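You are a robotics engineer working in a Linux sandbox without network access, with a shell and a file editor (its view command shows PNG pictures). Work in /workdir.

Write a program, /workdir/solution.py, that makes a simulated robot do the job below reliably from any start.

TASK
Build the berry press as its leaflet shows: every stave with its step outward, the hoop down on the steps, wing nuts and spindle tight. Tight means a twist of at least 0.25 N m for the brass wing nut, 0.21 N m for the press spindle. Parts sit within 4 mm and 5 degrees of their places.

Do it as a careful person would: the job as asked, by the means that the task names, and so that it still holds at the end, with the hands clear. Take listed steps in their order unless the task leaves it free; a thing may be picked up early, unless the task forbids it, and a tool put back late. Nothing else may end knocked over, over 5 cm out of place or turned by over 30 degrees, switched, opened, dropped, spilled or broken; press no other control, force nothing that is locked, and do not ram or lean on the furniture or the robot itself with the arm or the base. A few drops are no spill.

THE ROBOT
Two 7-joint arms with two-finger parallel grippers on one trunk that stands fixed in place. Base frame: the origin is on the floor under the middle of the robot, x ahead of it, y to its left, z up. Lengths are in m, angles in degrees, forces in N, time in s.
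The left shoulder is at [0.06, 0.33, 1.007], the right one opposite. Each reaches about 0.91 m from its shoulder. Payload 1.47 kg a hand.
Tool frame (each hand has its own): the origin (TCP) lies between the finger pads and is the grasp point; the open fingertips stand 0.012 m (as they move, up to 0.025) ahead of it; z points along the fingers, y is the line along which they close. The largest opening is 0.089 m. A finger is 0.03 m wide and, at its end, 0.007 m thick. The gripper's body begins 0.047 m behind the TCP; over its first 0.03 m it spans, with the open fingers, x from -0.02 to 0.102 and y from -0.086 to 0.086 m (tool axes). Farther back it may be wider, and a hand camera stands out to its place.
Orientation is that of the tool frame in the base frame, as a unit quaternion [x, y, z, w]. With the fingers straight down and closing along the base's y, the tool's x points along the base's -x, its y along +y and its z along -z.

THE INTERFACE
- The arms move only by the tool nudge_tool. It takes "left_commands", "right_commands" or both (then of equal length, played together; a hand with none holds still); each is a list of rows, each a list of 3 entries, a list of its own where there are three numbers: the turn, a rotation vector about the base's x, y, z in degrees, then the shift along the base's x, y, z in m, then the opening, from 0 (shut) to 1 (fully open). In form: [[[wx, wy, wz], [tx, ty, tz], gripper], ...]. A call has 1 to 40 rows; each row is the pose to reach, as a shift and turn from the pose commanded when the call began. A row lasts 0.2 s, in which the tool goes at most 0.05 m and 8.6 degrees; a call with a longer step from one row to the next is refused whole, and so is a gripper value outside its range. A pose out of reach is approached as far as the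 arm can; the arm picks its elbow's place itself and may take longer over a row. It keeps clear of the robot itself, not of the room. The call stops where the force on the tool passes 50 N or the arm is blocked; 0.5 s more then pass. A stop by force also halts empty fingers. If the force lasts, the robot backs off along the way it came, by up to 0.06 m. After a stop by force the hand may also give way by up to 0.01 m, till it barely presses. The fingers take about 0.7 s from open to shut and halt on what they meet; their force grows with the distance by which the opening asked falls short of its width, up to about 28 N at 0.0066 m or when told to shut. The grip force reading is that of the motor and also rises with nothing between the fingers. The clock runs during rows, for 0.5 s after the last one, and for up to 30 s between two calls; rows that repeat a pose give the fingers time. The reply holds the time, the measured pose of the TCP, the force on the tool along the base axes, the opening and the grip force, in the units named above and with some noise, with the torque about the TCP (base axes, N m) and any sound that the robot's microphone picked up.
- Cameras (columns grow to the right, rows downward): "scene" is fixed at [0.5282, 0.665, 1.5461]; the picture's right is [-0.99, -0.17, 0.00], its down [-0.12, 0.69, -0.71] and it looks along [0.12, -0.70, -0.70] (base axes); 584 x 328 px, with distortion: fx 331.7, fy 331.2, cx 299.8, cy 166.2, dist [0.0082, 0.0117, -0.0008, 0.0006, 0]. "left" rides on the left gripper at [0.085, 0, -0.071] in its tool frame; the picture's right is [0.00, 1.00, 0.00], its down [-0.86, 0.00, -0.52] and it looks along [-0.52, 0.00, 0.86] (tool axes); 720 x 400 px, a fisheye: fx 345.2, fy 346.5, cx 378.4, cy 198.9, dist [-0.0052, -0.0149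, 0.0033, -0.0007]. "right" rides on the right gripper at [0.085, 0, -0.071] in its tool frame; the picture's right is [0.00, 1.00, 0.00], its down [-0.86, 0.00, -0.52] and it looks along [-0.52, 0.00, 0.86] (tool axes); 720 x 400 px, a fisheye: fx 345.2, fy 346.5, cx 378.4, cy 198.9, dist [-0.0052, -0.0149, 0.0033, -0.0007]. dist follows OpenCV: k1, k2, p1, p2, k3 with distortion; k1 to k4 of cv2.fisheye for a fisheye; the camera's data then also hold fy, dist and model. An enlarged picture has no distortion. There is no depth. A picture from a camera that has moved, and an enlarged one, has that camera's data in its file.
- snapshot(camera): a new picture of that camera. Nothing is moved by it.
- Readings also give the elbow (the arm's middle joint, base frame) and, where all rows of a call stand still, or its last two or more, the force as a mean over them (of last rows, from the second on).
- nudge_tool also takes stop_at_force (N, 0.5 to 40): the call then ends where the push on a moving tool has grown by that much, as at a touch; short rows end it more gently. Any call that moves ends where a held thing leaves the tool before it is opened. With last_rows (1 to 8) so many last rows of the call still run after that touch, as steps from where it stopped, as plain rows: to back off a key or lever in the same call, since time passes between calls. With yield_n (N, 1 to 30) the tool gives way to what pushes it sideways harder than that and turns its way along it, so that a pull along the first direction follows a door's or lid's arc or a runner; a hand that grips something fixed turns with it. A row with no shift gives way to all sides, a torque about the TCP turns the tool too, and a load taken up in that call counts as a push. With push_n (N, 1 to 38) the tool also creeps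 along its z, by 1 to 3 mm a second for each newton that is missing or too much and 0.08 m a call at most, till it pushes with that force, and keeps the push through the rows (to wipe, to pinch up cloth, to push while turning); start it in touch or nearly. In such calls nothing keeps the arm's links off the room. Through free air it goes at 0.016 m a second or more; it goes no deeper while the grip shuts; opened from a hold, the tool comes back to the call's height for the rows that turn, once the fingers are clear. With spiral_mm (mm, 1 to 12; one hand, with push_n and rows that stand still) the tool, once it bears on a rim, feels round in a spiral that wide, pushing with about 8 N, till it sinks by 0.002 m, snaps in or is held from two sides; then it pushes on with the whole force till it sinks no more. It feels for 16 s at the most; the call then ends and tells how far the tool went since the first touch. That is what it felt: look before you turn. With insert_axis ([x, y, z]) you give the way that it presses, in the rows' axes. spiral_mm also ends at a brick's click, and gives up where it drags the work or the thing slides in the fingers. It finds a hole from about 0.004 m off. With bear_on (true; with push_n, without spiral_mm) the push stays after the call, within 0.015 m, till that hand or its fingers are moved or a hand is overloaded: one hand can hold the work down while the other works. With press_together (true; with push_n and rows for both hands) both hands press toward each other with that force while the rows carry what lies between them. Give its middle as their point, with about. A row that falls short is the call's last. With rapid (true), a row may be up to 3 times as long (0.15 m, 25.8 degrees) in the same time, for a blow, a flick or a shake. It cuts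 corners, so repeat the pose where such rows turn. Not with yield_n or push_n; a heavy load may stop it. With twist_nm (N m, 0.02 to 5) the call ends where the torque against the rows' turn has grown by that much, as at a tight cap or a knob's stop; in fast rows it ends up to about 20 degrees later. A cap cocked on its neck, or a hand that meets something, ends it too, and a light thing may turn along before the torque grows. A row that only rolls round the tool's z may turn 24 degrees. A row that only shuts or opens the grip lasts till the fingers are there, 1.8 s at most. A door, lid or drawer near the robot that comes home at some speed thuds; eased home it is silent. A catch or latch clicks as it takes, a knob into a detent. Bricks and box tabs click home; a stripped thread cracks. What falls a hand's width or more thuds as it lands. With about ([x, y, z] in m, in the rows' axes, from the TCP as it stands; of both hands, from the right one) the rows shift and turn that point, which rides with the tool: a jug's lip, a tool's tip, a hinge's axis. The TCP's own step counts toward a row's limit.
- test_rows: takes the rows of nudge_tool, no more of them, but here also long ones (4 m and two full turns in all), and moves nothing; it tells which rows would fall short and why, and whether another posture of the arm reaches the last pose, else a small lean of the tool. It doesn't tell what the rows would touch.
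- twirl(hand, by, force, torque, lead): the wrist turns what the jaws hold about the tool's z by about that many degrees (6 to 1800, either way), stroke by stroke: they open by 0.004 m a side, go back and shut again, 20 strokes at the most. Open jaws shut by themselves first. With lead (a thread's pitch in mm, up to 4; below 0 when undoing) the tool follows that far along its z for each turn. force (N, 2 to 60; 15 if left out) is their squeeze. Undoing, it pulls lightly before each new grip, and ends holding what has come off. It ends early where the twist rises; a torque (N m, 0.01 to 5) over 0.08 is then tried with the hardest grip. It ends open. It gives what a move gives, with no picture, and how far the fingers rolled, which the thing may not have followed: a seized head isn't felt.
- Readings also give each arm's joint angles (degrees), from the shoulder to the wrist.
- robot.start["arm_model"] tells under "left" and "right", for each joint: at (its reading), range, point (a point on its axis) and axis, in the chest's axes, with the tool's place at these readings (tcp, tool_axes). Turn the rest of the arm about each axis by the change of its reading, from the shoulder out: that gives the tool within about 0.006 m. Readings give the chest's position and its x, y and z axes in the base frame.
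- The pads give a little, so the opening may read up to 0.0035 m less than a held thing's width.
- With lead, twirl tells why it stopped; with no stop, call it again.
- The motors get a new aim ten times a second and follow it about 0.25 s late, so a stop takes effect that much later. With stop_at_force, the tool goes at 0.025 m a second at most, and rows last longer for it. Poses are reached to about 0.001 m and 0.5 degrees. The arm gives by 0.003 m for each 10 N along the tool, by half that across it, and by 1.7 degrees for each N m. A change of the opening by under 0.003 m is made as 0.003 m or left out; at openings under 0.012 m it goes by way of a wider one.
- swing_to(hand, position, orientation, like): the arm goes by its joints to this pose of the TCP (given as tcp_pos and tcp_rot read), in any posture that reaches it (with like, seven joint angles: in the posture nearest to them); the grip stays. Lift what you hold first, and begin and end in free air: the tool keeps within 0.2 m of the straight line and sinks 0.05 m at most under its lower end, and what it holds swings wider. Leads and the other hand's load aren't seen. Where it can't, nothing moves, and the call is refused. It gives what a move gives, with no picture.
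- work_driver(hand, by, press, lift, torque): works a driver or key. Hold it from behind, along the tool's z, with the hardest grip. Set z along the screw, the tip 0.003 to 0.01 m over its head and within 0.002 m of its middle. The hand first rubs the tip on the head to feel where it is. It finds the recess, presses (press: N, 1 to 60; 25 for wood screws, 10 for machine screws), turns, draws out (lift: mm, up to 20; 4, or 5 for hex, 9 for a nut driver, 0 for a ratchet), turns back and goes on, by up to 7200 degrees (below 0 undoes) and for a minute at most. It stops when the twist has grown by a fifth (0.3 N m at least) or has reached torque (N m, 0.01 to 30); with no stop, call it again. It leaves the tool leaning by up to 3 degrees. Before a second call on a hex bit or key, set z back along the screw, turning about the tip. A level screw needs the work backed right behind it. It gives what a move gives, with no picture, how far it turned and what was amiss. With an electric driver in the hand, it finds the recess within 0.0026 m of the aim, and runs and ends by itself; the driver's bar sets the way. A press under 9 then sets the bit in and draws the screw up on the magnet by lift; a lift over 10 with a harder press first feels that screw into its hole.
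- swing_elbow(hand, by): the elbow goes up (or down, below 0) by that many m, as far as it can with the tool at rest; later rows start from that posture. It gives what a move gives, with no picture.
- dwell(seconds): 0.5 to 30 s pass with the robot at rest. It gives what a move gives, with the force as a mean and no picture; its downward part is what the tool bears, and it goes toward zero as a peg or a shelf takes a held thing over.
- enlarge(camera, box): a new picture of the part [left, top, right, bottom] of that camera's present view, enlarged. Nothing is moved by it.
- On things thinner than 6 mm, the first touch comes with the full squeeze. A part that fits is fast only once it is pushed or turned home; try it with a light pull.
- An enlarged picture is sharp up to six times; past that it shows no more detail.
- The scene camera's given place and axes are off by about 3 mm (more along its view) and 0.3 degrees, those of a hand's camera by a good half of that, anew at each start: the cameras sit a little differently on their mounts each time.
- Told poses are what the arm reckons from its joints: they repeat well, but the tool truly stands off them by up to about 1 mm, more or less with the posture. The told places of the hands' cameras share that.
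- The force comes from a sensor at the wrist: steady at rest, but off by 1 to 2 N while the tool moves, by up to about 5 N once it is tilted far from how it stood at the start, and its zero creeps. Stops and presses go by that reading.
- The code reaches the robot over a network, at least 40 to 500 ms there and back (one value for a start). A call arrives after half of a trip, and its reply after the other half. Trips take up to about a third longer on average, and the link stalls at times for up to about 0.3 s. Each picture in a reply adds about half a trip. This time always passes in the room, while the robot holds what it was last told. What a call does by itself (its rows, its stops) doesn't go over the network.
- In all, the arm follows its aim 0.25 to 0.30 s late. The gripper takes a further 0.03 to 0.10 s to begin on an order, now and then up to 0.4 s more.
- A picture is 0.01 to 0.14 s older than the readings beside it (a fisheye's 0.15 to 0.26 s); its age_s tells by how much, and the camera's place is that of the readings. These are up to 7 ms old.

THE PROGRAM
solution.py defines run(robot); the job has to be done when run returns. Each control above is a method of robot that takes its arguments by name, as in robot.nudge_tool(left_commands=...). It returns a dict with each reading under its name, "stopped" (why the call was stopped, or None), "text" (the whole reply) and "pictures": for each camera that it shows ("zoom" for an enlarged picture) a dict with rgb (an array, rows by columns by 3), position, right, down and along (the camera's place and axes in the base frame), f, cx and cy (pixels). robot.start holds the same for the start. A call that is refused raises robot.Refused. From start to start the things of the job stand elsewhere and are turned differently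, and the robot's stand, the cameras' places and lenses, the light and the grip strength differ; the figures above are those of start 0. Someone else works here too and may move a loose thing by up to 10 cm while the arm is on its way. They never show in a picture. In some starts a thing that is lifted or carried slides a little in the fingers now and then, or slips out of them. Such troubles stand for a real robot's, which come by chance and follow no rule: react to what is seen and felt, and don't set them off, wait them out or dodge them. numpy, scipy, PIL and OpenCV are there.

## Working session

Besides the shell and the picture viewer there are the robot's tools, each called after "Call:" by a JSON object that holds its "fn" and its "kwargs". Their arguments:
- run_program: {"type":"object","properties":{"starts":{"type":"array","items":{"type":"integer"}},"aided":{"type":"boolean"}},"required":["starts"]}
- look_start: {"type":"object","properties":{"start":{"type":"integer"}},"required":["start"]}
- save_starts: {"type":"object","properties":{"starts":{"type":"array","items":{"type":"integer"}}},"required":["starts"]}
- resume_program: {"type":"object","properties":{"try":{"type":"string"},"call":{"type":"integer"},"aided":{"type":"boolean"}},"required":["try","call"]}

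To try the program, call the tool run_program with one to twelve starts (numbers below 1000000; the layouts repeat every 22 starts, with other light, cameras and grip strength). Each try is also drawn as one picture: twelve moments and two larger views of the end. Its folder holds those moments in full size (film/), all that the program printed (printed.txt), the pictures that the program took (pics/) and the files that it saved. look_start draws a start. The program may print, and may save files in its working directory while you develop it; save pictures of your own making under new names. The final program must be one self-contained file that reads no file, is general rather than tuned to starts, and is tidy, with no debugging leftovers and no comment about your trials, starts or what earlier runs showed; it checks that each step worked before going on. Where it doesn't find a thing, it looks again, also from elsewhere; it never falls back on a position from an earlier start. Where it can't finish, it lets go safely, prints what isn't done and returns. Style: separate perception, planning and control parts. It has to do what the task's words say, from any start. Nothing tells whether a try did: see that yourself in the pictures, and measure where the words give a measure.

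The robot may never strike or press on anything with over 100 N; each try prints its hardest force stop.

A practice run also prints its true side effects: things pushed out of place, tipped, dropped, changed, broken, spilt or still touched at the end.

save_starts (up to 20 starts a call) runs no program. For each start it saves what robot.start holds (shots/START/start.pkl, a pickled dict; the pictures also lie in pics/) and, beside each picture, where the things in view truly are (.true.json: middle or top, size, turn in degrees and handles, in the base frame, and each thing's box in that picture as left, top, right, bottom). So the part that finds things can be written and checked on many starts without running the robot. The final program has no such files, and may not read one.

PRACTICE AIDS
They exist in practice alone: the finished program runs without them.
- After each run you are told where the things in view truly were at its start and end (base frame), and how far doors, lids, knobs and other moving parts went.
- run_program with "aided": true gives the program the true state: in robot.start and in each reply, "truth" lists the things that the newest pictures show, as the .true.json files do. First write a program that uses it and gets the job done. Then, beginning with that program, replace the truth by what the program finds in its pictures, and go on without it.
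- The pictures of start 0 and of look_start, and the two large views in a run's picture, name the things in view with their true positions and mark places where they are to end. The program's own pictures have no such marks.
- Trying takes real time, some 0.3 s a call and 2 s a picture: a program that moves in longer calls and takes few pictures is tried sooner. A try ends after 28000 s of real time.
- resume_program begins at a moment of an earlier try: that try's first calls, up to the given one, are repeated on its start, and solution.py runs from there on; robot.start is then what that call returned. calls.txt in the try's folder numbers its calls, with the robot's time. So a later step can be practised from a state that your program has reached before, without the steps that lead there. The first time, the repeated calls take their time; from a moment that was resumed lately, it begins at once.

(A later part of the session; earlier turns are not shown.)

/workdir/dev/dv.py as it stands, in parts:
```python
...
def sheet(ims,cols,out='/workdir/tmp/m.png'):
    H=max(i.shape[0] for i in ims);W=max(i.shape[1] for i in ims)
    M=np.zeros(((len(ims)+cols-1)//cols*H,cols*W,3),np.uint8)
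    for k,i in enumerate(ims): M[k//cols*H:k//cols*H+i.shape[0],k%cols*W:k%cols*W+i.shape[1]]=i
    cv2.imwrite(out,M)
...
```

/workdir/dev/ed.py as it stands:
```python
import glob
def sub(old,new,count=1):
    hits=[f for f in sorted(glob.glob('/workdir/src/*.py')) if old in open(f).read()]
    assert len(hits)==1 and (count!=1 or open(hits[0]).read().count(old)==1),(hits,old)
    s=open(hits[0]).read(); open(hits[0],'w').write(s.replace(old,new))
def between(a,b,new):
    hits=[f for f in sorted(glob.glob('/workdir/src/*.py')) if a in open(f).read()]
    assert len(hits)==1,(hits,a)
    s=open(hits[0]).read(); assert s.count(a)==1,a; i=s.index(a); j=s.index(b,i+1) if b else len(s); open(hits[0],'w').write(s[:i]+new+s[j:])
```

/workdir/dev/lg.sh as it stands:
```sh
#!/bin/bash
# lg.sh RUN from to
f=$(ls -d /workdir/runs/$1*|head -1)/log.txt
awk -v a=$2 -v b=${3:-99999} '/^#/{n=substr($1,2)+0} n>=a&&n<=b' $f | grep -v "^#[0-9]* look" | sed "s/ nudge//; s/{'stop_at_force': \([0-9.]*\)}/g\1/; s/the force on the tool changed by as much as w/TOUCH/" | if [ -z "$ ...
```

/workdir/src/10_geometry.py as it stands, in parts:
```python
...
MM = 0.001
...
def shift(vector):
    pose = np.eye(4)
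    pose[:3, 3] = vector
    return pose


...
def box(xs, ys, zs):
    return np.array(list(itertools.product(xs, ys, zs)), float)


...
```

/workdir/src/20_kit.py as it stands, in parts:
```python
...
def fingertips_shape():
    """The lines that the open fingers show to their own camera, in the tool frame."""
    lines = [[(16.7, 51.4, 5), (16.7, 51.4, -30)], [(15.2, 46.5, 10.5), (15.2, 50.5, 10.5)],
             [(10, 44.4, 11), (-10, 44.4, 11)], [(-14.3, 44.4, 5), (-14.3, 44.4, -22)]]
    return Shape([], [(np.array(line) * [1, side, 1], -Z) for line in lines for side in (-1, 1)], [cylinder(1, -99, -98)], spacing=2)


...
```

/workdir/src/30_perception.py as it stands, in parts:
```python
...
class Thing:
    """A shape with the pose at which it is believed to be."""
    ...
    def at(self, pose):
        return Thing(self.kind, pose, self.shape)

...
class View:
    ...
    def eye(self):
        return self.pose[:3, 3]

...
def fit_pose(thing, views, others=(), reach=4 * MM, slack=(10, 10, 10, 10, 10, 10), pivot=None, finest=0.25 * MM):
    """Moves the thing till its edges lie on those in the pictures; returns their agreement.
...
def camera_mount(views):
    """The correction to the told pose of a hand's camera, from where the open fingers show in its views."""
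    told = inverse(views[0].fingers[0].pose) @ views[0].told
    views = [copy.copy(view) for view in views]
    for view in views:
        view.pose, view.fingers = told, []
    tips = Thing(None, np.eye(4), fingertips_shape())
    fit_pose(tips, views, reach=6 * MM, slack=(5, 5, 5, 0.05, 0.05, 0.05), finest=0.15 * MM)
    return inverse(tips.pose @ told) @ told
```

```bash
cd /workdir && python - <<'E'
exec(open('dev/ed.py').read())
sub('''    tips = Thing(None, np.eye(4), fingertips_shape())
    fit_pose(tips, views, reach=6 * MM, slack=(5, 5, 5, 0.05, 0.05, 0.05), finest=0.15 * MM)
    return''','''    tips, slack = Thing(None, np.eye(4), fingertips_shape()), (5, 5, 5, 0.05, 0.05, 0.05)
    trials = [tips.at(shift(told[:3, :3] @ offset)) for offset in box((-3, 0, 3), (-3, 0, 3), (-7, -3.5, 0, 3.5, 7)) * MM]
    tips = max(trials, key=lambda trial: fit_pose(trial, views, slack=slack, finest=0.15 * MM))
    return''')
E
cat src/20_kit.py; python - <<'E'
exec(open('/workdir/dev/dv.py').read())
d='/workdir/runs/023_start88/'
sheet([cv2.imread(d+f) for f in ('o395_refit.jpg','o407_refit.jpg','o429_refit.jpg')],3)
E
```

```text
# ======================================================================================================================
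# The kit and the gripper (the shapes are given in millimetres)
# ======================================================================================================================

Grip = collections.namedtuple("Grip", "point line width cost")


class Kind:
    """A kind of part.

    `paint` pairs colours with points inside the part that show them. `rests` are the pitch and roll of the other ways
    in which it can lie. It looks the same every `period` degrees about its z axis (0: it is round). Each of its `grips`
    is the point between the pads, the line along which they close, the part's width there, and a cost.
    """

    def __init__(self, name, shape, paint, period=360, rests=(), grips=(), flips=False):
        self.name, self.shape, self.period = name, shape, period
        self.paint = [(colour, np.asarray(points, float) * MM) for colour, points in paint]
        self.rests = [self.resting(turn(X * pitch) @ turn(Z * roll)) for pitch, roll in [(0, 0), *rests]]
        self.twins = [turn(Z * angle) for angle in range(0, 360, period or 30)]
        if flips:
            self.twins += [shift(2 * shape.middle) @ turn(X * 180) @ twin for twin in self.twins]
        self.grips = [Grip(np.asarray(point, float) * MM, line, width * MM, cost) for point, line, width, cost in grips]

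    def resting(self, turned):
        """The pose on the table, with the middle over the base's origin, of a part that is turned this way."""
        middle = apply(turned, self.shape.middle)
        return shift([-middle[0], -middle[1], TABLE - apply(turned, self.shape.corners)[:, 2].min()]) @ turned


def dotted(start, end, count=6):
    return np.linspace(start, end, count)


def pan_kind():
    """Origin on the table under its middle; the rods stand on the x axis, the spout points along -y."""
    corner = 1 / np.cos(np.radians(15))
    dish = [cylinder(99, 0, 12), *wall(58.3 * corner, 80.6 * corner, 12, 37.7, 12), *wall(96, 100, 12, 29.3, 15, 90)]
    lugs = [box((side * 94, side * 125.6), (-13.5, 13.5), (6, 27.9)) for side in (-1, 1)]
    rods = [cylinder(4, 27.9, 147) + X * side * 112 for side in (-1, 1)]
    threads = [lathe((3.7, 147), (3.7, 169.8), (2.8, 171)) + X * side * 112 for side in (-1, 1)]
    spout = np.vstack([box((-21, 21), [-92], (6, 28)), box((-11, 11), [-119], (6, 17))])
    wedge = np.array([[63.3, -2.7, 37.7], [77.7, -6.5, 37.7], [77.7, 6.5, 37.7], [63.3, 2.7, 37.7]])
    marks = [circle(radius * corner, 37.7, 12) for radius in (58.3, 80.6)] + [circle(radius, 29.3, 30, 90) for radius in (94.8, 99.2)]
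    marks += [apply(turn(Z * angle), wedge) for angle in range(0, 360, 30)]
    shape = Shape([*lugs, *threads], [(mark, Z) for mark in marks], [*dish, spout, *rods], spacing=4)
    return Kind("pan", shape, [("red", circle(90, 25, 12)), ("red", box((-5, 0, 5), (-109, -113), [15]))],
                grips=[(bearing(angle) * 69.4 + Z * 30, bearing(angle), 22.5, 0) for angle in range(15, 360, 30)])


def stave_kind():
    """Origin in the middle of its foot; the step faces +y."""
    upper = np.vstack([box((-12.5, 12.5), (-7, 1), (83, 93)), box((-12.5, 12.5), (-7, -3.5), [105])])
    grips = [(Z * height, line, width, cost + extra) for height, cost in ((71, 0), (52, 1), (30, 4), (8, 5)) for line, width, extra in ((Y, 14, 0), (X, 25, 2))]
    return Kind("stave", Shape([box((-12.5, 12.5), (-7, 7), (0, 83)), upper]), [("wood", dotted([0, 0, 35], [0, -4, 98]))],
                rests=[(90, roll) for roll in (0, 180, 90, -90)], grips=[*grips, ([0, -3, 95], X, 25, 7)])


def rack_kind():
    return Kind("rack", Shape([box((-55, 55), (-70, 70), (0, 23.5))], spacing=4), [("wood", box((-48, 0, 48), (-62, 0, 62), [21]))], 180)


def hoop_kind():
    marks = [(circle(radius, z, 96), facing) for radius in (72, 74.5) for z, facing in ((16, Z), (0, -Z))]
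    shape = Shape([], marks, wall(72.5, 75, 0.2, 15.8, 24, 7.5), spacing=5)
    return Kind("hoop", shape, [("steel", circle(73.2, 15.5, 24))], 0, grips=[([73.2, 0, 12], X, 4, 0)])


def plate_kind():
    shape = Shape([cylinder(56.8, 0, 14), cylinder(22, 14, 18), cylinder(12, 18, 51.7)])
    return Kind("plate", shape, [("red", dotted(Z * 18, Z * 50)), ("wood", circle(42, 13, 10))], 0, [(140, 0)],
                [(Z * 34, Y, 24, 0), (Z * 46, Y, 24, 0.8)])


def tube_kind():
    shape = Shape([cylinder(8.85, 0, 101)], [(circle(5.6, 101, 24), Z), (circle(5.6, 0, 24), -Z)])
    grips = [(Z * height, Y, 18, cost) for height, cost in ((72, 0), (88, 0.8), (50, 3))]
    return Kind("tube", shape, [("black", dotted(Z * 18, Z * 88, 8))], 0, [(90, 0)], grips, flips=True)


def board_kind():
    """The board with the pegs on which the tubes stand."""
    bodies = [box((-145, 145), (-28, 28), (0, 10)), cylinder(16, 10, 48) + X * 110.5]
    shape = Shape(bodies, [(circle(7.7, 48, 16) + X * 110.5, Z)], [cylinder(3.5, 10, 34) + X * x for x in (-14.7, 40.2)], spacing=4)
    return Kind("board", shape, [("pale", box((-135, -70, 0, 70, 135), (-19, 19), [9]))])


def beam_kind():
    """Origin in the middle of its underside, its length along x."""
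    marks = [(circle(8.7, 28, 24), Z), *((circle(4.65, 22, 16) + X * side * 112, Z) for side in (-1, 1))]
    shape = Shape([box((-127.8, 127.8), (-16, 16), (0, 22)), cylinder(14.8, 22, 28)], marks, spacing=4)
    paint = [("wood", box((-122, -90, -50, 50, 90, 122), (-7, 7), [18])), ("brass", circle(12, 27, 8))]
    return Kind("beam", shape, paint, 180, [(90, 0), (177, 90)], [(Z * 13, Y, 32, 0), (Z * 14, Z, 28, 2)])


def nut_kind():
    """Origin in the middle of its seat, the wings along x."""
    wing = [(8, 3), (19, 8), (22.7, 16), (21.2, 23), (15.2, 23), (8, 13)]
    wings = [[(side * x, y, z) for x, z in wing for y in (-2, 2)] for side in (-1, 1)]
    shape = Shape([cylinder(9.9, 0, 13), *wings], [(circle(4.15, 13, 16), Z), (circle(4.15, 0, 16), -Z)], spacing=1.5)
    paint = [("brass", [*circle(7, 8, 6), *box((-14, 14), [0], [12]), *box((-18, 18), [0], [18])])]
    grips = [(Z * 8.5, bearing(90 + skew), 20, abs(skew) / 15) for skew in (0, -12, 12, -24, 24)]
    grips += [(Z * 16, X, 45.5, 3), *((Z * 16, bearing(skew), 44, 5) for skew in (-19.5, 19.5))]
    grips += [([16, 0, 19], Y, 4, 6), ([27, 0, 16], Y, 4, 6)]
    return Kind("wing nut", shape, paint, 180, [(90, 19.5), (90, -19.5), (128, 0)], grips)


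def spindle_kind():
    """Origin under its head, the shaft down the z axis, the tommy bar along x."""
    tommy = cylinder(5, -29, 29)[:, ::-1] + Z * 18
    pin = lathe((5.8, -30), (5.8, -80), (3.8, -83))
    shape = Shape([cylinder(11.8, 0, 25.5), tommy, cylinder(6.7, -30, 0), pin], spacing=2)
    paint = [("red", box((-6, 6), [0], (5, 12, 20))), ("steel", [*dotted(Z * -35, Z * -76), *box((-25, -18, 18, 25), [0], [18])])]
    grips = [(Z * 16, Y, 23.6, 0), *((Z * -22, bearing(skew), 13.6, 0) for skew in (0, -12, 12, -24, 24)), (Z * -48, X, 11.6, 3)]
    grips += [(bearing(angle) * 12.5 + Z * 12.7, Z, 25.5, 7) for angle in range(45, 136, 15)]
    return Kind("spindle", shape, paint, 180, [*((85.5, roll) for roll in (0, -8, 8, -16, 16)), (180, 0)], grips)


PAN, STAVE, RACK, HOOP, PLATE = pan_kind(), stave_kind(), rack_kind(), hoop_kind(), plate_kind()
TUBE, BOARD, BEAM, NUT, SPINDLE = tube_kind(), board_kind(), beam_kind(), nut_kind(), spindle_kind()
PARTS_LIST = {PAN: 1, STAVE: 12, HOOP: 1, PLATE: 1, TUBE: 2, BEAM: 1, NUT: 2, SPINDLE: 1}
BOARD_TOP, RACK_TOP, PAN_TOP = 10 * MM, 23.5 * MM, 37.7 * MM
RODS = box((-112, 112), [0], [0]) * MM
POCKET_RADIUS = 69.3 * MM
RACK_SLOTS = box((-28, 28), (-48, 0, 48), [7.7]) * MM

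Seat = collections.namedtuple("Seat", "name kind pose entry gap", defaults=[0.0])
Thread = collections.namedtuple("Thread", "pitch twist")
THREADS = {NUT: Thread(1.25 * MM, 0.25), SPINDLE: Thread(2 * MM, 0.21)}


def leaflet_seats():
    """Where each part goes in the pan's frame, in the leaflet's order.

    A part first meets the press at `entry` above its place, and is let go at `gap` above it.
    """
    pockets = [turn(Z * (15 + 30 * k)) @ shift([0, POCKET_RADIUS, 0.0165]) for k in range(12)]
    return [*(Seat(f"stave {k + 1}", STAVE, pose, 0.0215) for k, pose in enumerate(pockets)),
            Seat("hoop", HOOP, shift(Z * 0.0995), 0.03, 0.022),
            Seat("plate", PLATE, shift(Z * 0.0165), 0.105, 0.012),
            *(Seat(f"tube {k + 1}", TUBE, shift(rod + Z * 0.028), 0.143, 0.02) for k, rod in enumerate(RODS)),
            Seat("beam", BEAM, shift(Z * 0.129), 0.042),
            *(Seat(f"wing nut {k + 1}", NUT, shift(rod + Z * 0.151), 0.02, 0.008) for k, rod in enumerate(RODS)),
            Seat("spindle", SPINDLE, shift(Z * 0.157), 0.083, 0.048)]


def sits(part, place, leeway=0.0):
    """Whether a part is in its place, or no more than `leeway` above it."""
    local = inverse(place) @ part.pose
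    offset = apply(local, part.shape.middle) - part.shape.middle
    upright = abs(local[2, 2]) if part.kind is TUBE else local[2, 2]
    facing = part.kind is not STAVE or local[1, 1] > 0.98
    return norm(offset[:2]) < 4 * MM and -5 * MM < offset[2] < 3.5 * MM + leeway and upright > np.cos(np.radians(5)) and facing


def fingertips_shape():
    """The lines that the open fingers show to their own camera, in the tool frame."""
    lines = [[(16.7, 51.4, 5), (16.7, 51.4, -30)], [(15.2, 46.5, 10.5), (15.2, 50.5, 10.5)],
             [(10, 44.4, 11), (-10, 44.4, 11)], [(-14.3, 44.4, 5), (-14.3, 44.4, -22)]]
    return Shape([], [(np.array(line) * [1, side, 1], -Z) for line in lines for side in (-1, 1)], [cylinder(1, -99, -98)], spacing=2)


def fingertip(width):
    """How far the fingertips stand ahead of the tool's origin at an opening."""
    return np.sqrt(0.0547 ** 2 - (width / 2 - 0.009) ** 2) - 0.0297


@functools.cache
def gripper_shape(opening):
    """The gripper with its camera in the tool frame, at an opening in whole millimetres."""
    half, tip = opening / 2, fingertip(opening * MM) / MM
    knuckle = min(half + 52, 86)
    finger = [np.vstack([box((-16, 16), (half, half + 7), (tip - 46, tip - 2.5)), box((-13.5, 13.5), (half, half + 7), [tip])]),
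              box((-10, 10), (half + 6, half + 12.5), (tip - 46, tip - 11)),
              np.vstack([box((-16, 16), (half, half + 16), (tip - 42, tip - 54)), box((-16, 16), (12, 28), [-47])]),
              np.vstack([box((-10, 10), [half + 16], [tip - 44]), box((-7, 7), [knuckle], (tip - 68, tip - 86)), box((-10, 10), [30], [-75])])]
    sections = [[(-45, 19, 46), (-55, 20.5, 53), (-77, 20.5, 53)], [(-77, 25.5, 53), (-100, 29, 52), (-145, 37, 48)]]
    body = [np.vstack([box((-x * a, x * a), (-y * b, y * b), [z]) for z, x, y in part for a, b in ((1, 0.75), (0.55, 1))]) for part in sections]
    stalk = np.vstack([box((78, 96), (-6, 6), [-92]), box([30], (-6, 6), (-118, -136))])
    fittings = [box((-57, -25), (-22, 22), (-120, -81)), box((76, 106), (-14, 14), (-98, -65)), stalk, cylinder(44, -280, -145)]
    return Shape([part * [1, side, 1] for part in finger for side in (-1, 1)], plain=[*body, *fittings], spacing=4, pores=5)
```

```bash
cd /workdir && cat src/42_planner.py
```

```text
class Relief:
    """The heights of everything on the table, grown by a series of margins (in millimetres)."""

    PATCH = Patch((0.3, -0.75), (1.1, 0.65), MM)
    MARGINS = (0, 1, 2, 3, 5, 8, 12, 20)

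    def __init__(self, ground, things):
        self.ground = ground
        heights = cv2.resize(ground.heights.astype(np.float32), self.PATCH.size[::-1], interpolation=cv2.INTER_NEAREST)
        for thing in things:
            points = apply(thing.pose, thing.shape.skin)
            np.maximum.at(heights, self.PATCH.cells(points), points[:, 2].astype(np.float32))
        self.levels = {0: heights}
        for less, margin in zip(self.MARGINS, self.MARGINS[1:]):
            heights = cv2.dilate(heights, disc(margin - less))
            self.levels[margin] = heights + 0.5 * MM + (margin - 0.5) * MM * ramp(heights - TABLE, 0.012, 0.06)

    def rise(self, points, margin):
        """How far the points have to rise to be clear by the margin."""
        return (self.levels[margin][self.PATCH.cells(points)] - points[:, 2]).max()

    def clearance(self, points):
        """The widest margin by which the points are clear; 0 if they are not."""
        cells, heights = np.ravel_multi_index(self.PATCH.cells(points), self.PATCH.size), points[:, 2]
        for margin in self.MARGINS[:0:-1]:
            within = self.levels[margin].take(cells) > heights
            if not within.any():
                return margin
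            cells, heights = cells[within], heights[within]
        return 0


@functools.cache
def hand_points(width, opening):
    """Points on the gripper, in the tool frame, as it goes between two openings."""
    return np.vstack([gripper_shape(round(opening / MM)).skin, gripper_shape(round(width / MM)).points])


def load_points(shape, hold):
    """Points on a held part, in the tool frame, with room for it to slide in the fingers."""
    points = apply(hold, shape.skin[::3])
    return np.vstack([points, points - 12 * MM * hold[:3, 2]])


def forearm_points(posture):
    """Points under the wrist and the forearm."""
    return np.vstack([circle(0.045, -0.05, 8) + point for point in np.linspace(posture.wrist, posture.elbow, 6)[:4]])


def is_sound(shape, hold, width):
    """Whether both pads, and nothing else of the hand, meet a part at an opening."""
    points = apply(hold, shape.skin)
    x, y, z = points.T
    y = y[(np.abs(x) < 14 * MM) & (z < fingertip(width) - 1.5 * MM) & (np.abs(y) < width / 2 + 2 * MM)]
    return len(y) > 0 and np.ptp(y) > width - 2.5 * MM and not gripper_shape(round(width / MM) + 2).contains(points)


HOVER = 25 * MM
Grasp = collections.namedtuple("Grasp", "tool width opening")
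Transfer = collections.namedtuple("Transfer", "cost arm grasp start end approach retreat")


class GraspPlanner:
    """Chooses the arm and the grasp with which a part gets from where it is to one of the poses where it should be."""

    DEPTHS = ((9, 0), (14, 0.3), (5, 0.8), (2, 3))
    OFFSETS = ((0, 0), (-5, 0.6), (5, 0.6), (-9, 1.6), (9, 1.6))
    GAPS = ((14, 0), (7, 1.2))
    STEEPEST_PICK, STEEPEST_PUT = 65, 100
    LEAST_CROWDING = 0.3
    VIEWING = 0.06

    def __init__(self, relief, arms, kind, entry, grips=None):
        """`entry` is the height from which the part is lowered."""
        self.relief, self.arms, self.kind, self.entry = relief, arms, kind, entry
        self.grips = grips or kind.grips
        choices = itertools.product(self.DEPTHS, self.OFFSETS, self.GAPS)
        self.variants = sorted((sum(cost for _, cost in choice), *(size * MM for size, _ in choice)) for choice in choices)

    def best(self, starts, ends, shunned=()):
        """The cheapest transfer, or None. Tool poses near the `shunned` ones cost extra."""
        best = Transfer(np.inf, *[None] * 6)
        starts = [start @ twin for start in starts for twin in self.kind.twins]
        for grip in self.grips:
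            if grip.cost + 3 * self.LEAST_CROWDING < best.cost:
                best = self._improved(best, self._approaches(grip, starts, ends), grip.width, shunned)
        return best if best.arm else None

    def _improved(self, best, approaches, width, shunned):
        for cost, arm, basis, picks, puts in sorted(approaches, key=lambda a: a[3][0][0] + a[4][0][0]):
            for extra, depth, offset, gap in self.variants:
                spare = best.cost - cost - extra
                if picks[0][0] + puts[0][0] + 2 * self.LEAST_CROWDING >= spare:
                    break
                grasp = Grasp(basis @ shift([offset, 0, depth - fingertip(width)]), width, width + gap)
                pick_cost, pick = self._roomiest(grasp, picks, spare - puts[0][0], shunned)
                put_cost, put = self._roomiest(grasp, puts, spare - pick_cost, shunned) if pick is not None else (0, None)
                approach = None if put is None else self._way_out(arm, grasp, pick, self.VIEWING)
                retreat = None if approach is None else self._way_out(arm, grasp, put, self.entry)
                if retreat is not None:
                    best = Transfer(cost + extra + pick_cost + put_cost, arm, grasp, pick, put, approach, retreat)
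        return best

    def best_end(self, arm, grasp, ends):
        """The best of the poses in which to leave a part that is already held, or None."""
        tilts = [(angle_between(pose[:3, :3] @ grasp.tool[:3, 2], -Z), pose) for pose in ends]
        options = [(tilt, pose) for tilt, pose in tilts if tilt < self.STEEPEST_PUT]
        return self._roomiest(grasp, self._stances(arm, grasp.tool, options, self.entry), np.inf, ())[1]

    def _approaches(self, grip, starts, ends):
        point, line, width, cost = grip
        for sign, angle in itertools.product((1, -1), np.arange(0, 360, 7.5)):
            basis = frame(point, sign * line, apply(turn(line * angle), -Y if abs(line[2]) > 0.9 else -Z))
            upper = [[(angle_between(pose[:3, :3] @ basis[:3, 2], -Z), pose) for pose in poses
                      if -pose[2, :3] @ basis[:3, 2] > np.cos(np.radians(limit)) and abs(pose[2, :3] @ line) < 0.45]
                     for poses, limit in ((starts, self.STEEPEST_PICK), (ends, self.STEEPEST_PUT))]
            usual = basis @ shift(Z * (self.DEPTHS[0][0] * MM - fingertip(width)))
            for arm in self.arms if all(upper) else ():
                picks = self._stances(arm, usual, upper[0], self.VIEWING)
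                puts = picks and self._stances(arm, usual, upper[1], self.entry)
                if puts:
                    yield cost, arm, basis, picks, puts

    def _stances(self, arm, hold, options, rise):
        """Those of the part's poses at which the arm can hold it this way, with their costs, the cheapest first."""
        stances = []
        for tilt, pose in options:
            tool = pose @ hold
            low = arm.posture(tool)
            high = low and arm.posture(lifted(tool, rise), low.joints[6])
            if high and self.relief.rise(forearm_points(low), 20) < 0:
                stances.append(((tilt / 40) ** 2 + 0.5 * max(low.strain, high.strain), pose))
        return sorted(stances, key=lambda stance: stance[0])

    def _roomiest(self, grasp, stances, limit, shunned):
        best = None
        for cost, pose in stances:
            if cost + self.LEAST_CROWDING >= limit:
                break
            tool = pose @ grasp.tool
            room = self.relief.clearance(apply(tool, hand_points(grasp.width, grasp.opening)))
            cost += 6 / room + sum(apart(tool, other) < 0.03 and norm(tool - other) < 0.3 for other in shunned) if room else np.inf
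            if cost < limit:
                limit, best = cost, pose
        return limit, best

    def _way_out(self, arm, grasp, pose, rise):
        """The shift, in the tool frame, by which the open hand gets clear of the part; None if the grasp is not sound."""
        tool = pose @ grasp.tool
        if not (arm.posture(tool) and arm.posture(lifted(tool, rise)) and is_sound(self.kind.shape, inverse(grasp.tool), grasp.width)):
            return None
        own = hand_points(grasp.width, grasp.opening)
        for direction in (tool[2, :3], -Z):
            steps = [tool @ shift(direction * length) for length in np.linspace(0, self.VIEWING, 5)]
            if arm.posture(steps[-1]) and not any(self._touches(step, grasp.opening, pose) or self.relief.rise(apply(step, own), 1) > 0 for step in steps):
                points = np.vstack([hand_points(grasp.width, grasp.width), load_points(self.kind.shape, inverse(grasp.tool))])
                free = self.kind is PAN or RoutePlanner(self.relief, arm, points).can_leave(lifted(tool, rise))
                return shift(direction * self.VIEWING) if free else None
        return None

    def _touches(self, tool, opening, pose):
        return gripper_shape(round(opening / MM)).contains(apply(inverse(tool) @ pose, self.kind.shape.skin))


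def sweep(start, end, laps):
    """Poses from one tool pose to another that swing and roll the tool separately; `laps` adds full rolls."""
    def parts(pose):
        swing = unit(np.cross(-Z, pose[:3, 2])) * angle_between(-Z, pose[:3, 2])
        return np.array([*pose[:3, 3], *swing, heading((turn(-swing) @ pose)[:3, 0])])

    first, change = parts(start), parts(end) - parts(start)
    change[6] = wrapped(change[6]) + 360 * laps
    count = int(max(norm(change[:3]) / 0.04, norm(change[3:]) / 7)) + 1
    blends = first + np.linspace(0, 1, count + 1)[1:, None] * change
    return [shift(blend[:3]) @ turn(blend[3:6]) @ tool_pose(Z * 0, blend[6]) for blend in blends]


class RoutePlanner:
    """Finds a way for a hand: up, across over everything, and down."""

    MARGINS = ((20, 12), (12, 5), (8, 2))

    def __init__(self, relief, arm, points):
        """`points` lie on the hand and on what it holds, in the tool frame."""
        self.relief, self.arm, self.points = relief, arm, points

    def best(self, start, end, roll):
        """Poses that lead from one tool pose, with the last joint at `roll`, to another; None if there is no way."""
        goal = self.arm.posture(end)
        if goal is None:
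            return None
        rooms = [self.relief.clearance(apply(pose, self.points)) for pose in (start, end)]
        for (margin, tightest), inward, rise in itertools.product(self.MARGINS, (0, 0.05, 0.12), np.arange(0, 0.33, 0.015)):
            height = max(start[2, 3], end[2, 3]) + rise
            up, down = self._climb(start, height, inward), self._climb(end, height, inward)[::-1]
            for across in sorted((sweep(up[-1], down[0], laps) for laps in (-1, 0, 1)), key=len)[:2]:
                legs = ([up[-1], *across], margin), (up, min(tightest, rooms[0])), (down, min(tightest, rooms[1]))
                if all(self._clear(*leg) for leg in legs) and abs(self._final_roll(up[1:] + across + down, roll) - goal.joints[6]) < 45:
                    return up[1:] + across + down[1:]
        return None

    def split(self, route):
        """A route divided into the part that is well clear of everything, and the tight end of it."""
        tail = [route[-1]]
        for count in range(len(route) - 1, 0, -1):
            for pose in interpolate(route[count], route[count - 1], 0.005):
                if self.relief.rise(apply(tail[-1], self.points), 12) <= 0:
                    return [*route[:count], tail[-1]], [*route[count:]] * (len(tail) > 1)
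                tail.append(pose)
        return route[:1], route[1:]

    def way_up(self, pose):
        return self._climb(pose, pose[2, 3] + max(0, self.relief.rise(apply(pose, self.points), 12)) + 0.03, 0)

    def can_leave(self, pose):
        return self._clear(self.way_up(pose), min(3, self.relief.clearance(apply(pose, self.points))))

    def _climb(self, pose, height, inward):
        """The corners of a way up that leans toward the shoulder where the arm would get too short."""
        corners, depth = [pose], pose[2, 3] - apply(pose, self.points)[:, 2].min()
        for level in np.linspace(pose[2, 3], height, int((height - pose[2, 3]) / 0.02) + 2)[1:]:
            lower, straight = pose, lifted(pose, level - pose[2, 3])
            pose = self.arm.leaned_into_reach(straight, depth)
            if not np.allclose(pose, straight):
                corners.append(lower)
        return [*corners, pose, shift(self.arm.inward(pose) * inward) @ pose]

    def _clear(self, poses, margin):
        steps = (pose for pair in zip(poses, poses[1:]) for pose in interpolate(*pair, 0.022, 8))
        return not margin or all(self.relief.rise(apply(pose, self.points), margin) <= 0 for pose in steps)

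    def _final_roll(self, poses, roll):
        for pose in poses:
            posture = self.arm.posture(pose, roll)
            if posture is None or self.relief.rise(forearm_points(posture), 12) > 0:
                return np.inf
            roll = posture.joints[6]
        return roll


class DragPlanner:
    """Plans how the pan, too heavy to lift, is slid to where the hands reach all of it from above.

    Drawn by a point off its middle, it swings in behind that point like a trailer.
    """

    FOOT_RADIUS = 0.1
    OUTLINE = np.vstack([circle(0.1), box((-0.126, 0.126), (-0.014, 0.014), [0])])

    def __init__(self, relief, arms, pan, staves):
        self.relief, self.arms, self.pan, self.staves = relief, arms, pan, staves

    def slid(self, pinch, pulls):
        """The poses of the pan after each of the straight pulls on a point of it."""
        lever = self.pan.pose[:3, :3] @ (pinch * [1, 1, 0])
        skew = np.radians(wrapped(heading(lever) - heading(pulls.T)))
        decay = np.exp(-norm(pulls, axis=1) * norm(lever) / (lever @ lever + self.FOOT_RADIUS ** 2))
        swings = turns(Z, np.degrees(2 * np.arctan(np.tan(skew / 2) * decay) - skew))
        poses = np.tile(self.pan.pose, (len(pulls), 1, 1))
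        poses[:, :3, :3] = swings @ self.pan.pose[:3, :3]
        poses[:, :3, 3] += lever + pulls - swings @ lever
        return poses

    def awkwardness(self, poses):
        """For each pose of the pan, how far it is from easy reach and how much its rods crowd the staves in the racks."""
        def placed(points):
            return points @ poses[:, :3, :3].transpose(0, 2, 1) + poses[:, None, :3, 3]

        def reach(points, arms):
            return np.min([norm((points - arm.shoulder)[..., :2], axis=2) for arm in arms], 0).max(1)

        rods, pockets = placed(RODS), placed(circle(POCKET_RADIUS, 0, 12))
        beyond = [reach(rods, self.arms[1:]) - 0.65, 4 * (reach(rods, self.arms) - 0.67), reach(pockets, self.arms) - 0.66]
        gaps = [norm(apply(inverse(stave.pose), rods)[..., :2] / [0.055, 0.09], axis=2) for stave in self.staves]
        inland = self.relief.ground.inland[Ground.PATCH.cells(placed(self.OUTLINE))].min(1)
        return (np.maximum(beyond, 0) ** 2).sum(0) / 0.03 ** 2 + sum(ramp(gap, 1.1, 0.7).sum(1) for gap in gaps) + 200 * ramp(inland, 0.012, 0)

    def best(self, arm):
        """A grasp and the poses through which it takes the pan; None where no pull is worth it."""
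        pulls = box(np.arange(-0.26, 0.1, 0.008), np.arange(-0.16, 0.161, 0.01), [0])
        skin = PAN.shape.skin[(PAN.shape.skin[:, 2] < 0.008) & (norm(PAN.shape.skin, axis=1) > 0.085)] + 4 * MM * Z
        limit, best = self.awkwardness(self.pan.pose[None])[0] - 1.5, None
        options = [(self.awkwardness(self.slid(grip.point, pulls)) + 2 * norm(pulls, axis=1), grip) for grip in PAN.grips]
        for costs, grip in sorted(options, key=lambda option: option[0].min()):
            for k in np.argsort(costs)[:(costs < limit).sum()]:
                way = self.slid(grip.point, np.linspace(0, pulls[k], int(norm(pulls[k]) / 0.008) + 2))
                if self.relief.rise(apply(way[-1], skin), 8) < 0 and all(self.relief.rise(apply(pose, skin), 2) < 0 for pose in way[:2:-1]):
                    transfer = GraspPlanner(self.relief, [arm], PAN, GraspPlanner.VIEWING, grips=[grip]).best([way[0]], [way[-1]])
                    if transfer and costs[k] + 0.2 * transfer.cost < limit:
                        limit, best = costs[k] + 0.2 * transfer.cost, (transfer, way)
                    break
        return best


def steady_rests(kind):
    """The ways in which a part can safely be left on the table, the handiest first. A wing nut rights itself from a slant."""
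    slanted = [NUT.resting(turn(X * pitch)) for pitch in (0, 25, 90, 128)]
    return {TUBE: kind.rests[::-1], SPINDLE: kind.rests[1:2], NUT: slanted}.get(kind, kind.rests)


def unhandiness(relief, arm, spot):
    """How far a spot on the table is from an arm's easy reach, how crowded, and how near to the edge."""
    crowding = max(0, relief.rise(circle(0.03) + spot, 20)) + max(0, relief.rise(circle(0.06, 0.04) + spot, 20))
    return max(0.58, norm((spot - arm.shoulder)[:2])) + 2 * crowding + 2 * max(0, 0.1 - relief.ground.from_edge(spot))


def resting_places(part, rest, relief, arm, count):
    """For each of some free spots, the nearest and handiest first, the poses in which a part can be left there."""
    spots = [spot for spot in Patch((0.5, -0.55), (0.88, 0.4), 0.02).points(TABLE).reshape(-1, 3) if relief.ground.from_edge(spot) > 0.035]
    skin, places = part.shape.skin[::5], {}
    for spot in sorted(spots, key=lambda spot: unhandiness(relief, arm, spot) + 0.4 * norm(spot - part.middle)):
        if len(places) < count and all(norm(spot - other) > 0.035 for other in places):
            poses = [shift(spot - TABLE * Z) @ turn(Z * yaw) @ rest for yaw in range(0, 360, 20)]
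            poses = [pose for pose in poses if relief.ground.from_edge(apply(pose, part.shape.corners)) > 0 and relief.rise(apply(pose, skin), 12) < 2 * MM]
            if poses:
                places[tuple(spot)] = poses
    return list(places.values())


def plan_ferry(relief, arms, part, ends, entry, shunned):
    """A transfer to a free spot from which a part can go on to one of the ends, else just to a handier one; or None."""
    kind, fallback = part.kind, None
    arm = min(arms, key=lambda arm: norm(part.middle + ends[0][:3, 3] - 2 * arm.shoulder))
    for rest in steady_rests(kind):
        for poses in resting_places(part, rest, relief, arm, 5):
            poses = [pose for pose in poses if pose[0, 2] < 0.3 and norm(apply(pose - part.pose, kind.shape.middle)) > 0.03]
            first = GraspPlanner(relief, arms, kind, HOVER).best([part.pose], poses, shunned)
            if first and GraspPlanner(relief, arms, kind, entry).best([first.end], ends):
                return first
            fallback = fallback or first
        if fallback:
            break
    return fallback


def plan_push(relief, arm, part):
    """The tool poses between which shut fingers push a part that cannot be grasped to a handier spot; or None."""
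    skin, foot = apply(part.pose, part.shape.skin), np.array([*part.middle[:2], TABLE])
    touching = max(0, relief.rise(skin, 1)) + MM
    pushes = [bearing(angle) * length for angle in range(0, 360, 15) for length in (0.03, 0.06, 0.1)]
    for push in sorted(pushes, key=lambda push: unhandiness(relief, arm, foot + push) + 20 * max(0, relief.rise(skin + push, 12))):
        if relief.ground.from_edge(skin + push) < 0.02 or any(relief.rise(skin + step, 1) > touching for step in np.linspace(0, 1.2 * push, 20)):
            continue
        behind = unit(push) * (((skin - foot) @ unit(push)).min() - 0.016)
        for side in (1, -1):
            start = frame(foot + behind + Z * (fingertip(0) + 2 * HOVER), side * push, -Z)
            start = lifted(arm.leaned_into_reach(start, fingertip(0), 50), -2 * HOVER)
            steps = [shift(step) @ start for step in np.linspace(0, push + 0.009 * unit(push), 20)]
            rise = max(relief.rise(apply(step, hand_points(MM, MM)), 3) for step in steps) + MM
            if TABLE + rise < skin[:, 2].max() - 7 * MM and arm.posture(steps[0]) and arm.posture(lifted(steps[-1], 2 * HOVER)):
                return lifted(steps[0], rise), lifted(steps[-1], rise)
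    return None
```

View /workdir/tmp/m.png

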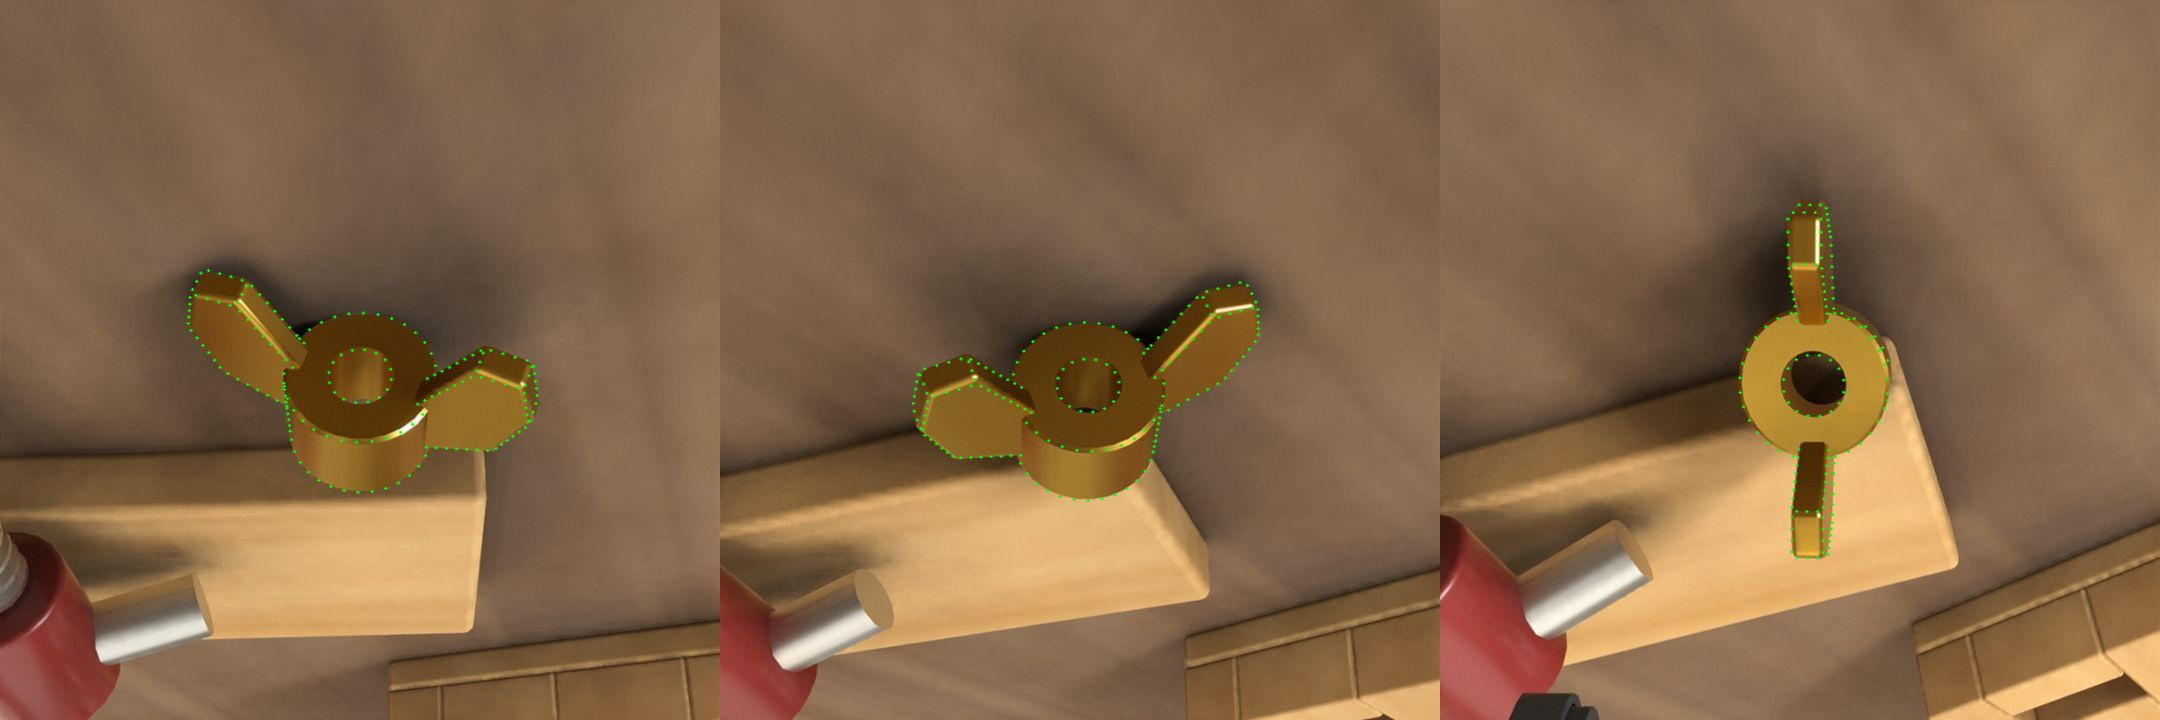

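```bash
cd /workdir && dev/lg.sh 023_start70 148 156; echo; dev/lg.sh 023_start73 460 490 | cut -c1-150; echo; dev/lg.sh 023_start76 44 72 | grep -v "^#" | cut -c1-150
```

```text
    align pan moved -0.9 -1.3 -1.2 rot -0.06 0.03 0.10 score 0.73
    seated stave (540.3 89.8 755.5 y71.1 t0.2) moved -0.1 0.0 -0.7 rot -0.4 0.4 -0.1 score 0.81 0.85 0.75 TRUTH d 0.4 1.0 -1.0 dyaw 0.1 tilt 0
== SAVE 148 install stave 5 real 732 cpu 112
#149 t337 l 26  (499.5 419.9 1059.9 y13.2 t38.3) F 0.2 0.4 1.7 w28.1 j7 -33  
#150 t341 r 17  (639.1 -83.7 927.0 y-2.8 t7.6) F 0.3 -0.2 0.1 w60.4 j7 33  
    refit stave (641.7 -83.9 748.3 y178.7 t0.1) moved 0.0 0.2 0.0 rot -0.0 0.0 1.4 score 0.86  TRUTH d -0.3 0.2 0.8 dyaw 0.7 tilt 0
#152 t343 r 2  (638.9 -83.8 927.5 y-1.6 t7.6) F 0.1 0.0 0.0 w27.7 j7 32  
#153 t347 r 19 g7 (639.8 -84.1 854.8 y-1.6 t8.0) F 0.1 -0.3 0.1 w27.7 j7 33  TOUCH
#154 t348 r 2  (639.9 -83.8 854.5 y-1.6 t7.6) F -0.1 -0.9 0.4 w27.7 j7 33  
#155 t350 r 5  (638.0 -84.7 914.9 y-1.5 t7.5) F 0.1 -0.1 -0.2 w27.7 j7 32  
!! PRINT 155 Setback: the fingers did not get round the stave.
#156 t353 r 13  (521.5 -23.8 1051.0 y0.6 t39.5) F 0.8 -0.2 -0.1 w88.8 j7 65  

#460 t1021 r 5  (649.9 -40.5 972.1 y-9.8 t0.4) F 0.2 0.0 -0.1 w55.9 j7 35  
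    register pan (599.0 61.2 740.4 y-63.8 t0.0) moved -0.7 1.5 0.0 rot 0.0 0.0 0.1 score 0.86  TRUTH d -0.5 -0.0 0.9 dyaw 0.2 tilt 0
    align pan moved 2.4 -0.4 0.0 rot -0.13 -0.06 -0.04 score 0.75
    seated wing nut (648.6 -40.0 892.5 y-163.9 t0.0) moved -0.1 -0.6 -7.7 rot 0.0 0.1 159.9 score 0.83 0.94 0.70 
== SAVE 462 tighten wing nut 2 real 1637 cpu 164
#463 t1036 r 20  (571.8 -328.7 831.3 y-88.5 t11.3) F 0.1 0.5 0.0 w60.0 j7 96  
    refit spindle (576.5 -308.7 752.0 y178.5 t85.5) moved 3.3 1.0 -4.9 rot -6.4 7.3 -1.8 score 0.53  
!! PRINT 464 Setback: the spindle needs another grasp.
#465 t1050 r 28  (574.8 -327.0 831.3 y79.0 t25.1) F 0.2 0.4 0.1 w60.0 j7 -49  
#466 t1051 r 4  (575.2 -326.6 830.0 y86.3 t26.0) F 0.4 0.4 0.2 w60.0 j7 -54  
    refit spindle (576.8 -310.8 752.1 y177.7 t85.5) moved 0.6 -2.0 0.0 rot -0.5 -15.9 -0.8 score 0.45  
!! PRINT 467 Setback: the spindle is not where it was.
#468 t1057 r 24  (464.5 -279.7 1049.9 y0.6 t43.8) F 0.3 -0.2 0.0 w88.8 j7 16  
#470 t1060 r 10  (570.3 -409.3 1052.1 y0.6 t36.5) F 0.3 0.1 -0.1 w88.8 j7 -10  
    TRACK spindle * (574.2 -309.4 762.0 y-178.2 t81.7) moved -1.3 -0.4 8.0 like 0.62 
#472 t1079 r 24  (577.5 -327.2 833.6 y-84.4 t18.7) F 0.1 0.6 -0.1 w60.0 j7 96  
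    refit spindle (575.9 -309.1 760.6 y-178.4 t80.4) moved 1.7 0.4 -2.0 rot 1.3 -1.9 -0.5 score 0.80  
#474 t1080 r 2  (578.7 -326.3 833.9 y-84.4 t18.7) F 0.3 0.5 -0.1 w28.1 j7 96  
#475 t1084 r 14 g7 (579.1 -326.9 772.5 y-84.4 t18.7) F 0.3 0.5 0.0 w28.1 j7 97  
#476 t1085 r 2  (579.1 -326.9 772.5 y-84.9 t18.7) F 0.4 0.6 0.5 w13.7 j7 98  
#477 t1087 r 6  (579.0 -326.6 812.1 y-84.9 t18.7) F 0.3 0.6 -2.4 w13.7 j7 97  
#478 t1094 r 33  (584.6 -32.6 1004.5 y76.1 t48.8) F 0.3 0.0 -1.9 w13.7 j7 -17  
#479 t1098 r 12  (586.0 69.5 989.8 y146.9 t66.4) F 0.3 0.0 -2.1 w13.7 j7 -63  
    register pan (604.3 58.5 740.3 y-64.1 t0.0) moved 5.3 -2.6 -0.1 rot 0.0 0.0 -0.3 score 0.62  TRUTH d 4.8 -2.7 0.8 dyaw -0.1 tilt 0
    align pan moved -2.8 2.1 0.1 rot -0.16 -0.05 0.17 score 0.77
    held spindle (602.4 59.5 1005.4 y55.9 t1.6) moved 4.5 -2.2 -0.0 rot -0.6 -1.2 1.4 score 0.82 0.75 0.87 
#482 t1103 r 6  (588.1 69.6 990.9 y145.3 t64.8) F 0.4 0.0 -2.1 w13.7 j7 -64  
    register pan (603.4 58.3 740.2 y-64.1 t0.0) moved -0.9 -0.1 -0.1 rot 0.0 0.0 -0.0 score 0.82  TRUTH d 3.9 -2.8 0.7 dyaw -0.1 tilt 0
    align pan moved -1.9 2.1 0.2 rot -0.16 -0.05 0.19 score 0.77
    held spindle (603.2 59.5 1005.9 y54.2 t0.7) moved -1.3 0.5 -0.0 rot -0.2 -0.0 0.0 score 0.82 0.74 0.85 
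#485 t1107 r 2  (588.2 69.6 990.7 y145.3 t64.8) F 0.4 0.1 -2.1 w13.7 j7 -64  
#486 t1111 r 17 g5 (588.0 68.9 930.2 y145.3 t64.8) F 0.5 0.2 -1.9 w13.7 j7 -59  
#487 t1112 r 2  (587.8 68.9 929.7 y145.4 t64.7) F -0.6 0.1 -1.9 w28.1 j7 -59  
#488 t1114 r 5  (544.3 100.0 956.6 y145.3 t64.8) F 0.3 0.1 0.0 w28.1 j7 -60  
    register pan (604.6 59.2 740.7 y-63.5 t0.0) moved 1.2 0.7 0.5 rot 0.0 0.0 0.7 score 0.82  TRUTH d 5.1 -2.1 1.2 dyaw 0.5 tilt 0
    align pan moved -3.2 1.5 -0.0 rot -0.20 -0.12 -0.35 score 0.81
    seated spindle (604.8 59.6 909.8 y56.5 t0.1) moved 1.8 1.1 -35.5 rot 0.5 -0.3 2.4 score 0.65 0.47 0.84 
== SAVE 490 install spindle real 1746 cpu 202

    TRACK pan * (597.5 -65.3 739.7 y-62.8 t0.1) moved -1.7 -0.1 1.5 like 0.91 TRUTH d -0.8 -0.5 0.2 dyaw 0.2 tilt 0
    TRACK hoop  (773.1 258.6 739.9 y5.7 t0.1) moved -3.5 -1.1 2.1 like 1.07 TRUTH d -2.9 -2.4 -0.1 dyaw 0.0 tilt 0
    refit pan (598.2 -66.0 739.5 y-62.9 t0.1) moved 0.8 -0.7 -0.1 rot -0.0 0.0 -0.1 score 0.83  TRUTH d -0.2 -1.3 0.0 dyaw 0.1 tilt 0
    TRACK pan * (597.3 -65.1 740.0 y-62.7 t0.1) moved -0.2 0.1 0.2 like 0.91 TRUTH d -1.0 -0.5 0.5 dyaw 0.3 tilt 0
    refit pan (598.3 -65.6 740.7 y-62.9 t0.0) moved 1.0 -0.5 0.6 rot 0.0 0.0 -0.1 score 0.83  TRUTH d -0.1 -1.0 1.2 dyaw 0.1 tilt 0
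    TRACK pan * (597.5 -65.4 740.1 y-62.8 t0.1) moved -0.6 -0.9 -0.5 like 0.91 TRUTH d -0.8 -0.6 0.6 dyaw 0.2 tilt 0
== SAVE 72 draw_pan_near  real 566 cpu 114
```

```bash
cd /workdir && dev/lg.sh 023_start76 28 62 | cut -c1-170
```

```text
#28 t85 r 25  (631.4 8.1 846.3 y79.4 t0.1) F -0.1 -0.1 -0.2 w60.0 j7 -34  
    refit pan (700.4 -4.2 740.4 y-85.5 t0.1) moved 0.9 0.3 -0.2 rot 0.1 -0.1 0.2 score 0.81  TRUTH d -0.1 -0.1 0.9 dyaw 0.5 tilt 0
#30 t87 r 2  (632.2 8.5 846.7 y79.3 t0.1) F 0.0 -0.2 -0.4 w30.0 j7 -34  
#31 t90 r 14 g7 (632.4 8.9 787.3 y79.3 t0.1) F -0.1 0.2 2.2 w30.0 j7 -33  
#32 t91 r 2  (631.9 9.3 787.6 y79.4 t0.1) F -1.8 -0.4 3.2 w22.0 j7 -33  
#33 t93 r 3  (629.4 6.4 787.3 y80.6 t0.6) F 9.7 6.3 -3.6 w21.6 j7 -33 e 4.0 2.6 -0.6 
#34 t94 r 4  (621.8 -1.3 787.1 y83.2 t0.3) F 14.0 8.2 -0.3 w22.0 j7 -35 e 2.3 0.2 3.3 
#35 t95 r 3  (614.3 -6.5 786.7 y84.3 t0.3) F 15.4 7.9 -0.3 w22.0 j7 -36  
#36 t97 r 5  (601.9 -16.8 786.1 y87.2 t0.3) F 14.2 8.3 -0.3 w22.0 j7 -38  
#37 t99 r 9  (578.3 -36.9 786.0 y92.9 t0.2) F 14.1 9.6 -0.2 w22.0 j7 -43  
#38 t103 r 13  (543.0 -68.6 786.0 y100.2 t0.1) F 13.4 9.4 -0.2 w22.0 j7 -48  
#39 t104 r 5  (531.1 -79.6 785.8 y102.3 t0.0) F 13.5 10.7 -0.2 w22.0 j7 -51  
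#40 t106 r 6 {'yield_n': 2} (531.2 -79.4 785.7 y102.3 t0.6) F -1.1 -0.7 4.2 w22.0 j7 -50  
#41 t107 r 2  (533.9 -79.0 785.8 y102.0 t0.4) F 6.1 3.0 -2.1 w28.4 j7 -50 e 2.7 0.4 0.1 
#42 t109 r 5  (531.0 -78.5 845.7 y102.3 t0.6) F 0.0 -0.3 -0.2 w29.6 j7 -54 e -2.9 0.1 -0.1 
#43 t115 r 25  (477.2 -10.3 1050.3 y0.1 t43.1) F 0.0 -0.2 -0.7 w88.4 j7 42  
#45 t118 r 10  (583.3 -139.9 1052.4 y0.2 t36.1) F -0.1 -0.5 -0.6 w88.4 j7 26  
    TRACK pan * (597.5 -65.3 739.7 y-62.8 t0.1) moved -1.7 -0.1 1.5 like 0.91 TRUTH d -0.8 -0.5 0.2 dyaw 0.2 tilt 0
    TRACK hoop  (773.1 258.6 739.9 y5.7 t0.1) moved -3.5 -1.1 2.1 like 1.07 TRUTH d -2.9 -2.4 -0.1 dyaw 0.0 tilt 0
#47 t131 r 19  (645.2 -115.6 845.0 y42.3 t7.5) F 0.1 0.2 -0.1 w60.4 j7 0  
    refit pan (598.2 -66.0 739.5 y-62.9 t0.1) moved 0.8 -0.7 -0.1 rot -0.0 0.0 -0.1 score 0.83  TRUTH d -0.2 -1.3 0.0 dyaw 0.1 tilt 0
#49 t133 r 2  (646.6 -115.9 845.2 y42.3 t7.4) F 0.2 0.0 -0.3 w29.6 j7 -0  
#50 t136 r 14 g7 (646.2 -115.1 787.3 y42.3 t7.3) F -1.4 0.0 3.8 w29.1 j7 1 e -0.1 1.0 2.0 
#51 t138 r 2  (646.0 -114.5 787.2 y41.9 t7.3) F -2.1 1.0 4.5 w22.0 j7 1  
#52 t139 r 2  (646.3 -114.5 787.0 y42.3 t7.6) F -9.9 -0.8 6.6 w22.0 j7 1 e -4.0 0.2 -0.4 
#53 t140 r 6 {'yield_n': 2} (646.3 -114.5 787.0 y42.3 t7.6) F 0.8 2.3 -1.2 w22.0 j7 1  
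#54 t142 r 2  (645.0 -113.1 787.0 y42.5 t7.6) F -1.9 3.0 -0.8 w28.8 j7 1  
#55 t143 r 5  (647.4 -115.7 847.8 y42.3 t7.5) F 0.2 -0.1 0.2 w29.6 j7 -1  
#56 t148 r 19  (475.9 -10.4 1050.2 y-0.3 t43.1) F 0.0 -0.1 -0.4 w88.4 j7 46  
#58 t151 r 10  (581.4 -139.9 1053.1 y-0.2 t36.2) F -0.1 -0.5 -0.3 w88.4 j7 29  
    TRACK pan * (597.3 -65.1 740.0 y-62.7 t0.1) moved -0.2 0.1 0.2 like 0.91 TRUTH d -1.0 -0.5 0.5 dyaw 0.3 tilt 0
#60 t173 r 19  (645.8 -114.9 845.5 y42.2 t7.5) F 0.3 -0.3 -0.1 w59.6 j7 -1  
    refit pan (598.3 -65.6 740.7 y-62.9 t0.0) moved 1.0 -0.5 0.6 rot 0.0 0.0 -0.1 score 0.83  TRUTH d -0.1 -1.0 1.2 dyaw 0.1 tilt 0
#62 t174 r 2  (646.4 -115.9 847.0 y42.2 t7.6) F 0.4 -0.3 -0.1 w29.6 j7 -1  
```

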